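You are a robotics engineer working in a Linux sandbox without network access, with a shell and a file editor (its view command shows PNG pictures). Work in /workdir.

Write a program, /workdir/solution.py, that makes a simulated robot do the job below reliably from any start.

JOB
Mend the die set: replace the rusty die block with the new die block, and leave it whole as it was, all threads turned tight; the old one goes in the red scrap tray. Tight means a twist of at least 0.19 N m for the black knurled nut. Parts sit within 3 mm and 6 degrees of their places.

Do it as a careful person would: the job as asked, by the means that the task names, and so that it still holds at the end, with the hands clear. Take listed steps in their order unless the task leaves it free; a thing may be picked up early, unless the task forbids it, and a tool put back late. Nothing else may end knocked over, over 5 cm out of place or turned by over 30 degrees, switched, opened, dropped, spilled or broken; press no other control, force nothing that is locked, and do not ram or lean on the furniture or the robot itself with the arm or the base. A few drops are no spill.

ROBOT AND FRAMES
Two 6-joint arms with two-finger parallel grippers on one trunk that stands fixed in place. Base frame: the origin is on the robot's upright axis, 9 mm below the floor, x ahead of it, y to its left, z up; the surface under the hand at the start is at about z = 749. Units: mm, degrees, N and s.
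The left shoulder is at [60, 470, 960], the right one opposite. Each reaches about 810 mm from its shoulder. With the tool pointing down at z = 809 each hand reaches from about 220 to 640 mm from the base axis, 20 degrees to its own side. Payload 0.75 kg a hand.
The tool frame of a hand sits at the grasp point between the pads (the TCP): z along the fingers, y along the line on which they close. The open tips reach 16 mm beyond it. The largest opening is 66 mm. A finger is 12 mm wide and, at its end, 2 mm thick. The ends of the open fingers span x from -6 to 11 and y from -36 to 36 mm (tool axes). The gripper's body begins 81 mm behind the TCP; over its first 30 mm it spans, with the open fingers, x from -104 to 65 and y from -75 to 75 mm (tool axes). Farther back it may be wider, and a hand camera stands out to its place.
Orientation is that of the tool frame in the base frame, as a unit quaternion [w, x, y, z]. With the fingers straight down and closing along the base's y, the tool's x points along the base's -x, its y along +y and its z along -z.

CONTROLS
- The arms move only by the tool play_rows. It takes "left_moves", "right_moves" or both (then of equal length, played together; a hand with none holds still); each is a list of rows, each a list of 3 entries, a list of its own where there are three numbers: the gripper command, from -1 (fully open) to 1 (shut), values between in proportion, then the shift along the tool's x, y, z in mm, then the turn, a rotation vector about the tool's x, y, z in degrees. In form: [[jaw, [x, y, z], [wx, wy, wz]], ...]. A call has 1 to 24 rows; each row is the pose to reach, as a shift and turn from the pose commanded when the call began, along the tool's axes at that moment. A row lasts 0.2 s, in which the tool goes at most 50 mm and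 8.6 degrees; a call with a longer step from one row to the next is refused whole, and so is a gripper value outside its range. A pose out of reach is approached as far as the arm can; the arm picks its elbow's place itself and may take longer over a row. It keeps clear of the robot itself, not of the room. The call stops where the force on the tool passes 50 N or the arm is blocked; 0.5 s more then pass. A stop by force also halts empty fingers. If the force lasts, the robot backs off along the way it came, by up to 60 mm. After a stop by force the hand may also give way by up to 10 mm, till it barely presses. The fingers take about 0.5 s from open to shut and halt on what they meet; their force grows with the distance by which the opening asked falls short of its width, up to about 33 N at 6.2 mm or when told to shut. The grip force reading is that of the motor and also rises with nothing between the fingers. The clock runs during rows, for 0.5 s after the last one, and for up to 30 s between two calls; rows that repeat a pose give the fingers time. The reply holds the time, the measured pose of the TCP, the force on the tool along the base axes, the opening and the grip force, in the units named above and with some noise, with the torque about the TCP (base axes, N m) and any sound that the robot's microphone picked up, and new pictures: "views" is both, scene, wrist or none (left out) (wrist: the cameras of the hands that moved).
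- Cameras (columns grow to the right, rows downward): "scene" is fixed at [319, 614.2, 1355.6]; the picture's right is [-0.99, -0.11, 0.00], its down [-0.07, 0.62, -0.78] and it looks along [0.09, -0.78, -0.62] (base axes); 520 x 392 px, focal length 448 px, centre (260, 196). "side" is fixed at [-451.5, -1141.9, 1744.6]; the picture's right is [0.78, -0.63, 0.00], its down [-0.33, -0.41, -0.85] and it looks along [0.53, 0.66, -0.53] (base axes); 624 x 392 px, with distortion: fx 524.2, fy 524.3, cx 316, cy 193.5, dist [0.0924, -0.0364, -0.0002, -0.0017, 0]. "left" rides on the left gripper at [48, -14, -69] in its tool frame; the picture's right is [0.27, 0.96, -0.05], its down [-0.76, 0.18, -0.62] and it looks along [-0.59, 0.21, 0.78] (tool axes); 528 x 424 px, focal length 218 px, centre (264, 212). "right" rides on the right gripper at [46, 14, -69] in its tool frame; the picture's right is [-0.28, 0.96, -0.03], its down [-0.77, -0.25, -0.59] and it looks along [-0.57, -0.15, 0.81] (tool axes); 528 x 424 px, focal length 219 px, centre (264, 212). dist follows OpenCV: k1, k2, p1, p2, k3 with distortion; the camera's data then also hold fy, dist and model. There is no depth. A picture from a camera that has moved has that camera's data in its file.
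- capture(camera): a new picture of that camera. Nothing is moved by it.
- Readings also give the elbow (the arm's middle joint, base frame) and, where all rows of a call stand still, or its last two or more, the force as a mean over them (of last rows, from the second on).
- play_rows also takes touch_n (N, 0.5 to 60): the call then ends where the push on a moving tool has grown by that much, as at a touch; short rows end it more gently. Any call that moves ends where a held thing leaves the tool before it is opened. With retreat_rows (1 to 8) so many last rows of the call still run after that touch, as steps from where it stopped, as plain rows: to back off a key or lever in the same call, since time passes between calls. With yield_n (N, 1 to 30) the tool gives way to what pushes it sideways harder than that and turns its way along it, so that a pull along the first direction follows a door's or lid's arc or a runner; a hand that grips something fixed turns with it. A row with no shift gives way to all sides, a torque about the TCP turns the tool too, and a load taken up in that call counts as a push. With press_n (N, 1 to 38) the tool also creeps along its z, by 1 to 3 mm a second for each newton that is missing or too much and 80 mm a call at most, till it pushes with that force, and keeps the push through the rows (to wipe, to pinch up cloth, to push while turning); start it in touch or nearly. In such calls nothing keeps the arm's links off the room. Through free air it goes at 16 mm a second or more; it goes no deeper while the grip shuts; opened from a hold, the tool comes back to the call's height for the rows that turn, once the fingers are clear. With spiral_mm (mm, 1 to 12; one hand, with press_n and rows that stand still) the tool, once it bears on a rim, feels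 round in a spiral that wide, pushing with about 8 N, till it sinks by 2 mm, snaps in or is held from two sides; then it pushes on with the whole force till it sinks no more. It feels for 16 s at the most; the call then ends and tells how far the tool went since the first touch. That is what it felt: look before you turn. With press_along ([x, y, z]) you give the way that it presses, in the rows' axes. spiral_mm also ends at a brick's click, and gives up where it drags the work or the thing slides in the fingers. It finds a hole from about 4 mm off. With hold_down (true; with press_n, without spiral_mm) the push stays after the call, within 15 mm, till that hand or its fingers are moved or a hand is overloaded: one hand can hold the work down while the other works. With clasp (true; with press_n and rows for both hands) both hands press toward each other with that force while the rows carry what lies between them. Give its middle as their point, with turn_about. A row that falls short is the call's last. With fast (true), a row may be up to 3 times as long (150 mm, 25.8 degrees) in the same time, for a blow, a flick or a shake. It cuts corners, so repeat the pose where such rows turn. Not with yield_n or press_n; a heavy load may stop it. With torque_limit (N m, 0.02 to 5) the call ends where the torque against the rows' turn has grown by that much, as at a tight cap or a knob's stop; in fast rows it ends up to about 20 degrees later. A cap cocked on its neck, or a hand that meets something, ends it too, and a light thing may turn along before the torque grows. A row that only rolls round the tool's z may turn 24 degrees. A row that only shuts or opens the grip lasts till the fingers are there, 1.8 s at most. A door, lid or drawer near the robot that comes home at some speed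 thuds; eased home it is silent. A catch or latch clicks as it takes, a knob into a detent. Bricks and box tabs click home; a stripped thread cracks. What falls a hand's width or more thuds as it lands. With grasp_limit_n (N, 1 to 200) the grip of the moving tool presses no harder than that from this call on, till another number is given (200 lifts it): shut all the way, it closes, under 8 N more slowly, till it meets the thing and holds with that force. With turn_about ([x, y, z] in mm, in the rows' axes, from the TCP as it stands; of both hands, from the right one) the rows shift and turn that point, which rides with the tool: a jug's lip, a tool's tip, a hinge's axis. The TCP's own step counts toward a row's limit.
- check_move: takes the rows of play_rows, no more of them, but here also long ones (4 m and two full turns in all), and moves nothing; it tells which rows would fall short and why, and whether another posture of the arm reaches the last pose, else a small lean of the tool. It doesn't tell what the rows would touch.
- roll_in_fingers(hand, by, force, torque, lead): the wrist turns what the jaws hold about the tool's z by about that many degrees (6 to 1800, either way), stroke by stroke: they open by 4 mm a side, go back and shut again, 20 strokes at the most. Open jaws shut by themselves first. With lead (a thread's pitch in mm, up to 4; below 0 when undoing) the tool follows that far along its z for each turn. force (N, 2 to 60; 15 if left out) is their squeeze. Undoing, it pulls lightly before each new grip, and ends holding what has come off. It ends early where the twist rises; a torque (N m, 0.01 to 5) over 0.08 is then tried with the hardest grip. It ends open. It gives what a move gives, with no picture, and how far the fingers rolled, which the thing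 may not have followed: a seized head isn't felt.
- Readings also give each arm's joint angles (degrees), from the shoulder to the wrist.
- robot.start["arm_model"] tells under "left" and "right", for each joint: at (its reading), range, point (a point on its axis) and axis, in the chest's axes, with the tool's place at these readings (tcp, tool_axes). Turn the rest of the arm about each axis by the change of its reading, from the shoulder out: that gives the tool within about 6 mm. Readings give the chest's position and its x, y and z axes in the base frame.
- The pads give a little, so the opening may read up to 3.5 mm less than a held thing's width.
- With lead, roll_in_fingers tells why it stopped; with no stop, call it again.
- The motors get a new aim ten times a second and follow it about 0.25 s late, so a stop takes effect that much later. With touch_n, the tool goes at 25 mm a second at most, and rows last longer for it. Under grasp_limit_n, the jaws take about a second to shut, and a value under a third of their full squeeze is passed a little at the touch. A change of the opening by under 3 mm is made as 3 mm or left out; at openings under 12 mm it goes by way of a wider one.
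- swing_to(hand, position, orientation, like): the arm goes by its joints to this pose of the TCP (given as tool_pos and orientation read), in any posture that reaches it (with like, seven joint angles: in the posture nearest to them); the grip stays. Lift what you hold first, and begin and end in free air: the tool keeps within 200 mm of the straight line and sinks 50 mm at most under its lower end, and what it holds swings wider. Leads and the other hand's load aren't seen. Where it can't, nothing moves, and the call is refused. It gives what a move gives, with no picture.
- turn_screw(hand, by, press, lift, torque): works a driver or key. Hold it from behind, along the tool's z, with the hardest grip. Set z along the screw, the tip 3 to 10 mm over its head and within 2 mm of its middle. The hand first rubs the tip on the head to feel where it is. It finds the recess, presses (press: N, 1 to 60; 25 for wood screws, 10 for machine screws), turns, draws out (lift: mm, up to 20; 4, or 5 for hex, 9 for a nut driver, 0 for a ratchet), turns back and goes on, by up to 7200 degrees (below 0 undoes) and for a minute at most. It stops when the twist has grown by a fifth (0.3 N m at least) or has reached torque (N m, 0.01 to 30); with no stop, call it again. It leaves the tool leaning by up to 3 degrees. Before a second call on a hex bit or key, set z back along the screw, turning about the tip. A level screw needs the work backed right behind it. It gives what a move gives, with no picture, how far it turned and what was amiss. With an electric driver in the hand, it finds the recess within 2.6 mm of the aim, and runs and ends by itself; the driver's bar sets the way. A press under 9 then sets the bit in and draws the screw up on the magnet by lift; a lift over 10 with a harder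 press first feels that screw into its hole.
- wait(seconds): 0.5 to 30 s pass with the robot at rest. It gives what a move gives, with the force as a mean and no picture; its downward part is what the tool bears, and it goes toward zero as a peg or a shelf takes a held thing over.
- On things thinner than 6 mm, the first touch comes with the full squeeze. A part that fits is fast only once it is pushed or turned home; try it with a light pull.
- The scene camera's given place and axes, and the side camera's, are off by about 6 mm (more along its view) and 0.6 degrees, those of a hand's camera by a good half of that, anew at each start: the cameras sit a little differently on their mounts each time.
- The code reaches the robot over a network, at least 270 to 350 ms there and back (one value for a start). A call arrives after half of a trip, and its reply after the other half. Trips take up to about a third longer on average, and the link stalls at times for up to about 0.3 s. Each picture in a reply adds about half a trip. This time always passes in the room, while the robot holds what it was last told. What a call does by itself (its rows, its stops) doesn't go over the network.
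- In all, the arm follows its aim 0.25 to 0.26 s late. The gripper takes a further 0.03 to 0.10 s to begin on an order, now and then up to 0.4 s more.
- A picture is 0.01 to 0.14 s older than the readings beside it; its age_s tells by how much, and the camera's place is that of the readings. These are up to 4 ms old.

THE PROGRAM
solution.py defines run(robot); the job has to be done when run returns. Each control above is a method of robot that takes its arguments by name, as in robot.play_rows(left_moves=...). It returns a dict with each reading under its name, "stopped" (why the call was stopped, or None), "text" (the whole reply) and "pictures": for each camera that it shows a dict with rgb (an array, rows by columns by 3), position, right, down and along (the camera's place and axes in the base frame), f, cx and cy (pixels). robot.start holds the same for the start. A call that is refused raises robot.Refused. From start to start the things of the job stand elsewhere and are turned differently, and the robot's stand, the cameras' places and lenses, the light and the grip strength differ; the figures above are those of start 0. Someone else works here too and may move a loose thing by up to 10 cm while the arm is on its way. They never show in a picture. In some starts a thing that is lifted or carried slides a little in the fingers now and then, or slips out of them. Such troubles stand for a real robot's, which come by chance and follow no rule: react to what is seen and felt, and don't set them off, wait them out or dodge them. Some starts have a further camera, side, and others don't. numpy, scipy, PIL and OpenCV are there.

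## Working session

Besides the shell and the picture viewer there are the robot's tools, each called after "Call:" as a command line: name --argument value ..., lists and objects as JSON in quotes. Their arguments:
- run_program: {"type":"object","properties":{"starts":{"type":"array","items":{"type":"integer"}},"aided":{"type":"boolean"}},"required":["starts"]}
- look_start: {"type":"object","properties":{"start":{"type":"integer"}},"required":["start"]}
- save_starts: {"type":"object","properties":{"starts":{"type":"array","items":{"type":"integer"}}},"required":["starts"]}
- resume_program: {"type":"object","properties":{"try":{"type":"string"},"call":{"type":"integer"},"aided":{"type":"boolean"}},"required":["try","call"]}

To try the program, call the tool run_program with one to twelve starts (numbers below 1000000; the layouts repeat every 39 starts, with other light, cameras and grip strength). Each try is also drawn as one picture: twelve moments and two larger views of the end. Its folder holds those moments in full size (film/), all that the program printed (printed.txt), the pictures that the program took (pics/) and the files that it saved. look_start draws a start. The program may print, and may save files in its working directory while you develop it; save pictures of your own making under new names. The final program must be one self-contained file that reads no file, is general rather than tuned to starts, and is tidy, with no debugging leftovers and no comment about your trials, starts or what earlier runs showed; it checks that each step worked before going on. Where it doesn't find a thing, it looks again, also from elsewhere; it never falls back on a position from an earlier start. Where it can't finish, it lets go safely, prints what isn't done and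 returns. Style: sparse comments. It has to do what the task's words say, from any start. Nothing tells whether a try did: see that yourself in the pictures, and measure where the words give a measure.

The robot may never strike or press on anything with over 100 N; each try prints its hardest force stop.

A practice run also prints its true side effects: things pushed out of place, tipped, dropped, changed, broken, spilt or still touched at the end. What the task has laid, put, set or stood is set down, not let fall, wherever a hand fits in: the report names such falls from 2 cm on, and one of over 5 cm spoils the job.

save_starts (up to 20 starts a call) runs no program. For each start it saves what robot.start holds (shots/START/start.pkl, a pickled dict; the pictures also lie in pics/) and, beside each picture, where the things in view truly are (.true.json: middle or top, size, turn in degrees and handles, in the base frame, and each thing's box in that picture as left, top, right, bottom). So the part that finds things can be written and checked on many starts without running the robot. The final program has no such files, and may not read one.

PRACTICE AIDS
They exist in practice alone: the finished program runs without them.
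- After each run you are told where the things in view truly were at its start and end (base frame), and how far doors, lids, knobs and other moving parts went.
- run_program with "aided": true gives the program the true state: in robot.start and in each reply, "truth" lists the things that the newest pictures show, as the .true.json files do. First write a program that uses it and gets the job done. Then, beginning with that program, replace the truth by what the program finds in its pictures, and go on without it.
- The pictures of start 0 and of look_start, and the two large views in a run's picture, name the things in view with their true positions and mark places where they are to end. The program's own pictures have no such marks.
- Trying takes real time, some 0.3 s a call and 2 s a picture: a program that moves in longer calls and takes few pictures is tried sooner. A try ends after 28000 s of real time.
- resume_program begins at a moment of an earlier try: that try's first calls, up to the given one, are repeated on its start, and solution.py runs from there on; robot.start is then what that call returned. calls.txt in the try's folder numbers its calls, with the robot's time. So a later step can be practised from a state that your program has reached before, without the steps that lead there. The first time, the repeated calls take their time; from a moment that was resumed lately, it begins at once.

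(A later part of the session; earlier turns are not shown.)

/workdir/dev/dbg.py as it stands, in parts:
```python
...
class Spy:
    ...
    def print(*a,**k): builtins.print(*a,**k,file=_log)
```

View /tmp/m.png

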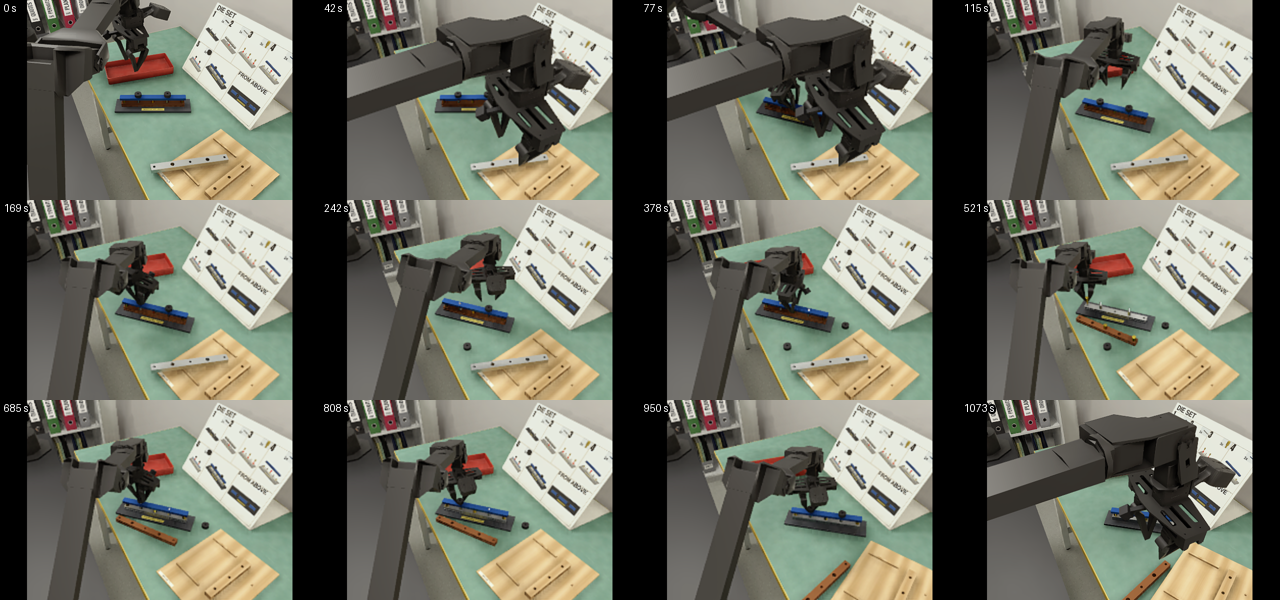

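```bash
cd /workdir && for s in 3 0 1; do echo $s; sed -n '/== fit_retainer/,/== screw/p' runs/017_start$s/log.txt | grep -v '^   f\|TEXT\|cand' | sed 's/(right hand)//; s/; the commanded.*is//' | python3 -c "
import sys,re
for l in sys.stdin:
    l=re.sub(r'\((-?\d+), (-?\d+), (\d+), (-?\d+), (\d+)\)',r'\1,\2,\4',l);l=re.sub(r' +',' ',l);print(l[:125].rstrip())"; done
```

```text
3
== fit_retainer done: call 372 t 659 k 0.963
take nut [ 0.88 -1.73 0.26 -0.13 -0.56 -0.12] 23.1
 line [-0.36 -0.33 -1.46 -0.14 0.15 -0.04] [0.03 0.04 0.03]
 on [ 0.46 -0.57 -1.85 -0.33 -0.12 0.18] [-13.1 -17.6 3.3]
 rolled -2.5839700512296986 [0. 0.45 0.02] [384,-16,10, 549,-174,-65]
 rise 0.0 -7.5 0.71 1.09
 stroke 11 [0.39 0.08 0.08] 23.1 [384,-15,-150, 549,-174,-65] [421,-52,-45]
 stroke 150 [0.46 0.1 0.03] 23.1 [383,-16,72, 549,-174,-65] [420,-52,-44]
STOP 416 stopped in row 5 : the torque grew by the amount asked [-6.8 -8.5 -0.2] [ 0.29 0.01 -0.05]
 stroke -138 [ 0.29 0.01 -0.05] 23.4 [383,-15,61, 549,-174,-65] [420,-52,-44]
 tight 1.08 [ 0.03 -0.13 0.11] 23.1 [383,-15,60, 549,-174,-65] [420,-52,-44]
 tight 0.75 [ 0.16 -0.16 0.11] 23.1 [383,-15,58, 549,-174,-65] [420,-52,-44]
 tight 0.54 [0.13 0.04 0.02] 23.1 [383,-16,56, 549,-174,-65] [420,-52,-44]
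 stroke 26 [-0.39 0.16 0.07] 23.1 [383,-15,-103, 549,-174,-65] [420,-52,-45]
 stroke 149 [-0.19 0.65 0.03] 23.1 [382,-16,134, 549,-174,-65] [419,-53,-44]
 stroke 12 [-0.28 0.13 0.03] 23.4 [382,-16,-26, 549,-174,-65] [419,-52,-44]
 stroke 150 [-0.05 0.36 0.05] 23.4 [382,-16,-165, 549,-174,-65] [419,-52,-44]
 stroke 11 [0.04 0.13 0.11] 23.4 [382,-16,32, 549,-174,-65] [419,-52,-44]
 stroke 150 [-0.07 0.48 0.08] 23.1 [382,-16,-106, 549,-174,-65] [419,-52,-44]
STOP 447 stopped in row 16 : the torque grew by the amount asked [-3.4 -5. 0.4] [ 0.3 -0.04 -0.41]
 stroke -47 [ 0.3 -0.04 -0.41] 23.4 [382,-16,153, 549,-174,-65] [419,-52,-44]
 tight 2.49 [ 0.12 -0.35 0.21] 23.4 [382,-16,153, 549,-174,-65] [419,-52,-44]
 tight 4.01 [-0.26 -0.02 0.59] 23.4 [382,-16,153, 549,-174,-65] [419,-52,-44]
 tight 4.16 [ 0.13 -0.1 0.69] 23.4 [382,-16,152, 549,-174,-65] [419,-52,-44]
take nut [11.9 7.62 27.51 0.82 -0.97 -0.05] 0.0
take nut [ 1.1 0.85 2.92 0. 0.03 -0.02] 23.8
 line [ 1.16 1.61 0.46 -0.98 0.47 -0.38] [ 0.06 -0.37 0.36]
 on [-1.06 -1.6 -0.45 1. -0.58 0.38] [1.6 3.4 7.9]
 rolled -3.033551901043211 [-0.2 -0.02 0.03] [380,-18,151, 454,-91,168]
 rise 0.1 -9.1 1.47 1.15
 stroke 11 [ 0.08 -0.35 -0.01] 23.8 [380,-19,150, 452,-94,10] [416,-56,-46]
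 stroke 150 [ 0.06 -0.36 0.06] 23.8 [380,-19,151, 452,-93,-129] [416,-56,-46]
STOP 506 stopped in row 3 : the held thing left the tool now the [4.9 6. 1.1] [-0.19 0.2 -0.01]
 stroke 11 [ 0.18 -0.05 -0.01] 23.1 [538,-163,-22, 456,-99,-101] [497,-131,142]
 stroke 150 [-0.05 -0.06 0.04] 23.1 [538,-163,-22, 456,-99,120] [497,-131,142]
 stroke 11 [-0.34 -0.06 0.01] 23.1 [538,-163,-22, 456,-99,-40] [497,-131,142]
 stroke 149 [-0.14 0.4 0.07] 23.1 [538,-164,-21, 456,-100,-179] [497,-132,142]
 stroke 11 [-0.27 -0.05 0.07] 23.4 [538,-164,-21, 456,-100,21] [497,-132,142]
 stroke 149 [-0.02 0.24 0.06] 23.4 [538,-164,-21, 456,-100,-118] [497,-132,142]
STOP 537 stopped in row 12 : the torque grew by the amount asked [-3.7 -1.9 -0.8] [ 0.03 -0.09 -0.21]
 stroke -77 [ 0.03 -0.09 -0.21] 23.1 [538,-164,-21, 456,-100,166] [497,-132,142]
 tight 1.75 [0.02 0.09 0.21] 23.1 [538,-164,-21, 456,-100,166] [497,-132,142]
 tight 2.02 [-0.17 0.22 0.3 ] 23.1 [538,-164,-21, 456,-100,164] [497,-132,142]
 tight 2.03 [-0.25 0.29 0.29] 23.1 [538,-164,-21, 456,-100,162] [497,-132,142]
 tight 2.23 [-0.08 0.2 0.29] 23.1 [538,-164,-21, 456,-100,160] [497,-132,142]
 tight 2.56 [-0.05 -0.01 0.38] 23.1 [538,-164,-21, 456,-100,159] [497,-132,142]
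 tight 2.44 [-0.1 0. 0.38] 23.1 [538,-164,-21, 456,-100,157] [497,-132,142]
== screw_nuts_on done: call 546 t 1022 k 0.962
0
== fit_retainer done: call 315 t 539 k 0.989
take nut [-1.22 1.11 -0.03 0.33 0.67 0.08] 23.9
 line [-0.56 -0.31 -2.64 -0.08 0.16 -0.13] [ 0.06 -0.01 0.12]
 on [ 0.57 0.31 0.03 -0.04 -0.06 0.13] [3.9 3.6 8.3]
 rolled -0.8082093235648244 [-0.02 -0.16 0.07] [435,-66,-146, 313,10,-138]
 rise -0.0 -9.0 0.88 1.05
 stroke 13 [-0.14 -0.21 0.08] 23.9 [435,-67,54, 313,10,-138] [406,-112,-123]
 stroke 150 [ 0.03 -0.07 0.08] 23.9 [435,-68,-83, 313,10,-138] [406,-113,-123]
 stroke 13 [ 0.08 -0.06 0.08] 24.1 [434,-69,117, 313,10,-138] [405,-114,-123]
 stroke 149 [ 0.25 -0.2 0.02] 24.1 [435,-68,-20, 313,10,-138] [406,-113,-123]
 stroke 13 [ 0.3 -0.21 0.05] 24.1 [436,-68,179, 313,10,-138] [407,-112,-123]
 stroke 150 [ 0.37 -0.3 0.04] 24.1 [435,-69,41, 313,10,-138] [406,-114,-123]
 stroke 12 [ 0.3 -0.33 0.08] 24.4 [435,-69,-120, 313,10,-138] [406,-114,-123]
 stroke 149 [ 0.17 -0.21 0.06] 24.4 [436,-69,103, 313,10,-138] [406,-113,-123]
 stroke 13 [ 0.5 -0.16 0.08] 24.6 [435,-69,-57, 313,10,-138] [406,-114,-123]
 stroke 148 [-0.14 0.06 0.39] 23.9 [435,-70,-173, 313,10,-138] [385,-86,-162]
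 tight 1.51 [-0.24 0.2 0.41] 23.9 [435,-70,-174, 313,10,-138] [385,-86,-162]
 tight 2.05 [-0.13 0.12 0.47] 23.9 [435,-70,-174, 313,10,-138] [385,-86,-162]
take nut [ 0.06 0.18 -0.43 -0.03 -0.07 0.07] 23.9
LOST die set
 line [-1.46 -1.74 -6.2 -0.54 0.43 -0.03] [0.04 0.14 0.01]
 on [-0.25 -0.12 -0.69 -0.27 0.25 -0.09] [ -6.5 -10.9 5.7]
 rolled -1.7112257151918584 [-0.1 0.09 0. ] [436,-70,-174, 334,-103,69]
 rise -0.2 -12.0 0.63 1.09
 stroke 14 [0.16 0.31 0.02] 23.9 [435,-71,-174, 333,-104,-91] [384,-87,-162]
 stroke 149 [0.39 0.12 0.07] 23.9 [435,-70,-174, 334,-104,132] [384,-87,-162]
 stroke 13 [ 0.17 -0.24 0.09] 23.9 [435,-71,-174, 333,-104,-28] [384,-87,-162]
 stroke 150 [ 0.36 -0.29 -0.01] 23.9 [434,-71,-174, 333,-105,-166] [384,-88,-162]
STOP 436 stopped in row 4 : the torque grew by the amount asked [ 1.7 3.7 -0.4] [-0.14 0.19 -0.05]
 stroke -132 [-0.14 0.19 -0.05] 24.1 [434,-71,-174, 333,-105,177] [383,-88,-162]
 tight 0.3 [-0.07 0.1 0.06] 24.1 [434,-71,-174, 333,-105,175] [383,-88,-162]
 tight 0.38 [-0.09 0.12 0.01] 24.1 [434,-71,-174, 333,-105,173] [383,-88,-162]
 tight 0.58 [-0.02 0.11 0. ] 24.1 [434,-71,-174, 333,-105,171] [383,-88,-162]
 stroke 33 [0.11 0.07 0.07] 23.9 [434,-71,-174, 333,-105,11] [383,-88,-162]
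 stroke 149 [-0.12 0.14 0.04] 23.9 [434,-71,-174, 333,-105,-106] [383,-88,-162]
 stroke 13 [-0.09 -0.3 0.05] 24.1 [433,-73,-174, 331,-107,92] [382,-90,-161]
 stroke 150 [-0.27 0.19 0.01] 24.1 [434,-72,-174, 332,-105,-45] [383,-89,-162]
 stroke 13 [-0.17 -0.27 0.07] 24.4 [434,-72,-174, 332,-106,156] [383,-89,-162]
 stroke 149 [-0.04 -0.23 0.33] 24.4 [414,-176,128, 332,-107,21] [373,-141,140]
 tight 1.68 [0.3 0.03 0.37] 24.4 [414,-176,128, 332,-107,21] [373,-141,140]
 tight 2.06 [-0.07 -0.11 0.45] 24.4 [412,-178,127, 332,-108,20] [372,-143,139]
== screw_nuts_on done: call 469 t 892 k 0.989
1
== fit_retainer done: call 377 t 656 k 1.081
LOST nut
take nut [ 0.27 0.9 0.04 -0.05 -0.44 0.24] 26.8
 line [-0.53 -1. -3.89 0.36 0.57 0.22] [-0. 0.02 -0.22]
 on [ 0.1 0.61 -0.99 -0.72 -0.5 -0.09] [ -8.5 -11.2 3.7]
 rolled -1.9454274374437546 [0.34 0.16 0.06] [404,-53,-77, 584,-273,-69]
 rise -0.3 -6.8 0.48 1.17
 stroke 11 [0.05 0.05 0.06] 26.8 [403,-53,123, 584,-273,-69] [414,-111,-80]
 stroke 150 [0.34 0.1 0.04] 26.5 [403,-53,-16, 584,-273,-69] [414,-111,-80]
 stroke 11 [-0.09 0.45 0.01] 26.8 [402,-54,-175, 584,-273,-69] [413,-111,-79]
 stroke 150 [-0.28 0.58 0.02] 26.8 [402,-54,46, 584,-273,-69] [413,-111,-79]
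 stroke 11 [0.22 0.08 0.04] 26.8 [401,-54,-113, 584,-273,-69] [412,-112,-79]
 stroke 149 [0.33 0.08 0.09] 26.8 [401,-54,109, 584,-273,-69] [412,-112,-79]
 stroke 11 [-0.12 -0.25 0.1 ] 26.8 [401,-54,-50, 584,-273,-69] [412,-112,-79]
 stroke 150 [0.26 0.09 0.05] 26.8 [401,-54,171, 584,-273,-69] [412,-112,-79]
 stroke 11 [ 0.13 -0.18 0.04] 26.8 [400,-55,12, 584,-273,-69] [411,-112,-79]
STOP 455 stopped in row 10 : the torque grew by the amount asked [ 0.5 -0.3 0. ] [-0.27 0.31 -0.09]
 stroke 61 [-0.27 0.31 -0.09] 26.8 [400,-55,-38, 584,-273,-69] [411,-112,-79]
 tight 0.26 [-0.14 0.08 0.07] 26.8 [400,-55,-40, 584,-273,-69] [411,-112,-79]
 tight 0.5 [-0.07 0.01 0.03] 26.8 [400,-55,-42, 584,-273,-69] [411,-112,-79]
 tight 0.62 [-0.28 0.2 0. ] 26.8 [400,-55,-44, 584,-273,-69] [411,-112,-79]
 stroke 149 [ 0.15 -0.06 0.05] 26.8 [400,-55,-126, 584,-273,-69] [411,-112,-79]
 stroke 9 [ 0.43 -0.06 0.55] 26.3 [400,-55,88, 584,-273,-69] [411,-112,-79]
 tight 1.25 [0.06 0.18 0.32] 26.3 [400,-55,87, 584,-273,-69] [411,-112,-79]
 tight 2.01 [0.16 0.14 0.55] 26.3 [400,-55,86, 584,-273,-69] [411,-112,-79]
 tight 2.18 [ 0.29 -0.04 0.51] 26.3 [400,-55,85, 584,-273,-69] [411,-112,-79]
take nut [ 0.06 0.04 -0.35 -0.23 0.6 0.01] 26.8
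 line [-0.71 -0.12 -2.06 -0.11 0.84 -0.08] [0.16 0.06 0. ]
 on [-0.48 0.43 -1.09 -0.03 -0.5 0.07] [1.6 1.3 4.2]
 rolled -1.8816209077081112 [-0.18 -0.21 0. ] [400,-55,85, 423,-169,162]
 rise -0.4 -13.0 0.65 1.27
 stroke 11 [-0.19 0.09 0.04] 26.8 [400,-55,85, 423,-169,4] [411,-112,-79]
 stroke 150 [ 0.08 -0.17 0.03] 26.8 [400,-55,85, 422,-169,-135] [411,-112,-79]
 stroke 12 [-0.5 0.25 0.04] 26.8 [400,-55,85, 422,-169,66] [411,-112,-79]
 stroke 149 [-0.39 0.58 0.07] 26.8 [400,-55,85, 422,-169,-72] [411,-112,-79]
 stroke 12 [-0.39 0.23 0. ] 26.5 [400,-55,85, 422,-169,129] [411,-112,-79]
 stroke 149 [-0.43 0.42 0.09] 26.5 [400,-55,85, 422,-169,-9] [411,-112,-79]
 stroke 11 [-0.44 0.24 0.05] 26.3 [400,-55,85, 422,-169,-168] [411,-112,-79]
 stroke 150 [0.22 0.06 0.04] 26.3 [400,-55,85, 422,-169,54] [411,-112,-79]
 stroke 12 [-0.25 0.13 0.01] 26.3 [400,-55,85, 422,-170,-105] [411,-112,-79]
 stroke 149 [-0.12 0.2 0.12] 26.3 [400,-55,85, 422,-170,117] [411,-112,-79]
STOP 550 stopped in row 9 : the torque grew by the amount asked [-3. -2.4 0. ] [ 0.14 0.08 -0.09]
 stroke -96 [ 0.14 0.08 -0.09] 26.3 [400,-55,85, 422,-170,64] [411,-112,-79]
 tight 1.2 [-0.47 0.42 0.02] 26.3 [400,-55,85, 422,-170,64] [411,-112,-79]
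 tight 1.13 [ 0.03 -0.07 0.11] 26.3 [400,-55,85, 422,-170,61] [411,-112,-79]
 tight 1.11 [ 0.01 -0.02 0.08] 26.3 [400,-55,85, 422,-170,59] [411,-112,-79]
 stroke 64 [0.08 0.49 0.93] 25.5 [400,-55,85, 422,-170,-62] [411,-112,-79]
 tight -0.31 [-0.12 -0.03 -0.13] 25.5 [400,-55,85, 422,-170,-63] [411,-112,-79]
 tight 1.84 [-0.07 -0.04 0.23] 25.5 [400,-55,85, 422,-170,-63] [411,-112,-79]
 tight 3.03 [-0.05 0.15 0.56] 25.5 [400,-55,85, 422,-170,-63] [411,-112,-79]
 tight 2.05 [ 0.48 -0.31 0.31] 25.0 [400,-55,85, 422,-170,-63] [411,-112,-79]
 tight 2.05 [ 0.19 -0.14 0.38] 24.7 [400,-55,85, 422,-170,-63] [411,-112,-79]
 tight 1.59 [-0.11 0.37 0.35] 24.4 [400,-55,85, 422,-170,-63] [411,-112,-79]
== screw_nuts_on done: call 564 t 1071 k 1.081
```

```bash
cd /workdir && sed -n '/== screw_nuts/,/== scrap/p' runs/017_start2/log.txt | cut -c1-150; sed -n '552,566p' runs/017_start2/calls.txt | tr '\n' ';'; sed -n '/== screw_nuts/,/Traceback/p' runs/017_start8/log.txt | cut -c1-150;  sed -n '760,769p' runs/017_start8/calls.txt | tr '\n' ';'; ls runs/017_start8/f75*.jpg runs/017_start8/f76*.jpg runs/017_start2/f55*.jpg runs/017_start2/f56*.jpg; sed -n '/== screw_nuts/,/== scrap/p' runs/017_start0/log.txt | cut -c1-150
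```

```text
== screw_nuts_on done: call 533 t 1004 k 1.078
cand die set [425. -99.] -92 ['175/207 x39/39', '64/64 x5/5'] 141
cand die set [ 425. -101.] -92 ['197/197 x36/36', '61/62 x2/3'] 130
   f540 die:170/170(x22/22) new:38/47(x1/1) retainer:85/85(x10/10) nut:57/67 nut:17/22 
   f542 die:78/78(x13/13) new:41/42(x2/3) retainer:43/59(x0/0) nut:55/58 nut:64/67 
cand scrap tray [450. 205.] 14 ['174/174 x32/32'] 72
cand scrap tray [448. 204.] 14 ['146/149 x51/52'] 42
   f549 rusty:164/164(x81/81) 
take rusty die block [ 1.18 -4.51  8.36  0.66 -0.55 -0.17] 23.6
STOP 559 stopped in row 4 (left hand): the force on the tool passed its limit at 50 N (the readings [ 1.3 -1.  -0.9] [0.34 0.22 0.01]
STOP 560 stopped in row 8 (left hand): the force on the tool passed its limit at 50 N (the readings [-12.2  13.3  -0.6] [ 0.06  0.27 -0.13]
   f562 rusty:104/140(x74/87) [-2.01  0.05  0.18 -0.27 -2.21  0.68]
   f562 scrap:4/57(x1/7) 
   f562 scrap:4/59(x1/7) 
LOST scrap tray
cand scrap tray [432. 262.] -162 ['56/64 x2/10'] 10
cand scrap tray [475. 277.] -162 ['64/71 x5/10'] 14
cand scrap tray [462. 272.] -162 ['114/119 x51/53'] 28
   f572 rusty:81/142(x78/88) [-2.02  0.1   0.46 -0.58 -2.34  0.7 ]
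   f572 scrap:60/60(x7/7) 
set rusty die block [ 0.08 -1.93  2.39 -0.32  0.17 -0.75] 23.6
== scrap_old_block done: call 576 t 1088 k 1.075
552 1043.4 s play_rows;553 1044.7 s play_rows;554 1046.0 s play_rows;555 1047.3 s play_rows;556 1048.5 s play_rows;557 1050.2 s play_rows;558 1052.1 s play_rows;559 1053.5 s play_rows;560 1056.0 s play_rows;561 1058.8 s play_rows;562 1059.2 s capture;563 1060.7 s play_rows;564 1066.4 s play_rows;565 1066.7 s capture;566 1070.9 s play_rows;== screw_nuts_on done: call 741 t 1405 k 1.009
cand scrap tray [465. 305.] 160 ['202/206 x65/66'] 84
cand scrap tray [465. 306.] -20 ['125/127 x50/51'] 34
   f750 rusty:27/158(x15/76) 
   f750 rusty:34/179(x25/92) 
LOST rusty die block
cand rusty die block [ 291. -103.] 108 ['242/252 x134/134'] 104
cand rusty die block [ 291. -105.] 106 ['252/252 x134/134'] 89
   f758 rusty:156/156(x76/76) 
take rusty die block [ 0.74 -2.11  6.43 -0.28 -0.37 -0.22] 22.0
STOP 768 stopped in row 4 (left hand): the arm was blocked; the commanded pose is now the measured  [ 0.9 -4.9 -0.5] [ 0.25  0.03 -0.03]
  TEXT 769 stopped in row 10 (left hand): the held thing left the tool; the commanded pose is now the measured one
STOP 769 stopped in row 10 (left hand): the held thing left the tool; the commanded pose is now the [ 1.6 -2.5  0.5] [0.21 0.2  0.01]
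Traceback (most recent call last):
760 1449.8 s play_rows;761 1451.1 s play_rows;762 1452.3 s play_rows;763 1453.7 s play_rows;764 1454.9 s play_rows;765 1456.2 s play_rows;766 1457.9 s play_rows;767 1459.8 s play_rows;768 1461.3 s play_rows;769 1464.6 s play_rows;runs/017_start2/f562.jpg
runs/017_start8/f750.jpg
runs/017_start8/f758.jpg
== screw_nuts_on done: call 469 t 892 k 0.989
cand die set [ 365. -152.] 136 ['190/192 x29/29', '0/0 x0/0'] 126
cand die set [ 371. -149.] 136 ['191/191 x34/34', '59/60 x1/1'] 125
   f476 die:140/140(x14/14) retainer:49/71(x0/10) nut:66/67 nut:35/47 
   f478 die:130/130(x14/14) new:29/29(x0/0) retainer:60/64(x3/4) nut:42/47 nut:55/67 
cand scrap tray [432. 138.] 166 ['142/143 x18/19'] 56
cand scrap tray [435. 137.] -14 ['145/147 x50/51'] 42
   f486 rusty:2/71(x0/29) 
   f486 rusty:5/70(x3/30) 
LOST rusty die block
cand rusty die block [307.  -9.] -166 ['184/195 x99/99'] 75
cand rusty die block [307.  -8.] -166 ['231/252 x127/134'] 68
   f494 rusty:188/188(x99/99) 
take rusty die block [-0.69 -2.    2.01 -0.04 -0.71 -0.08] 21.6
   f507 rusty:39/81(x30/35) [ 0.3   0.05 -0.26  0.11 -0.16  0.61]
   f507 scrap:59/60(x8/8) 
set rusty die block [-0.66 -1.38  1.96 -0.21  0.06 -0.1 ] 21.6
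== scrap_old_block done: call 511 t 982 k 0.989ls: cannot access 'runs/017_start8/f76*.jpg': No such file or directory
ls: cannot access 'runs/017_start2/f55*.jpg': No such file or directory
```

```bash
cd /workdir && wc -l dev/p*.py dev/dbg.py
```

```text
  140 dev/p1_geom.py
   92 dev/p2_parts.py
  401 dev/p3_vision.py
  212 dev/p4_hand.py
  125 dev/p5_plan.py
  587 dev/p6_job.py
   17 dev/plan_draw.py
   51 dev/dbg.py
 1625 total
```

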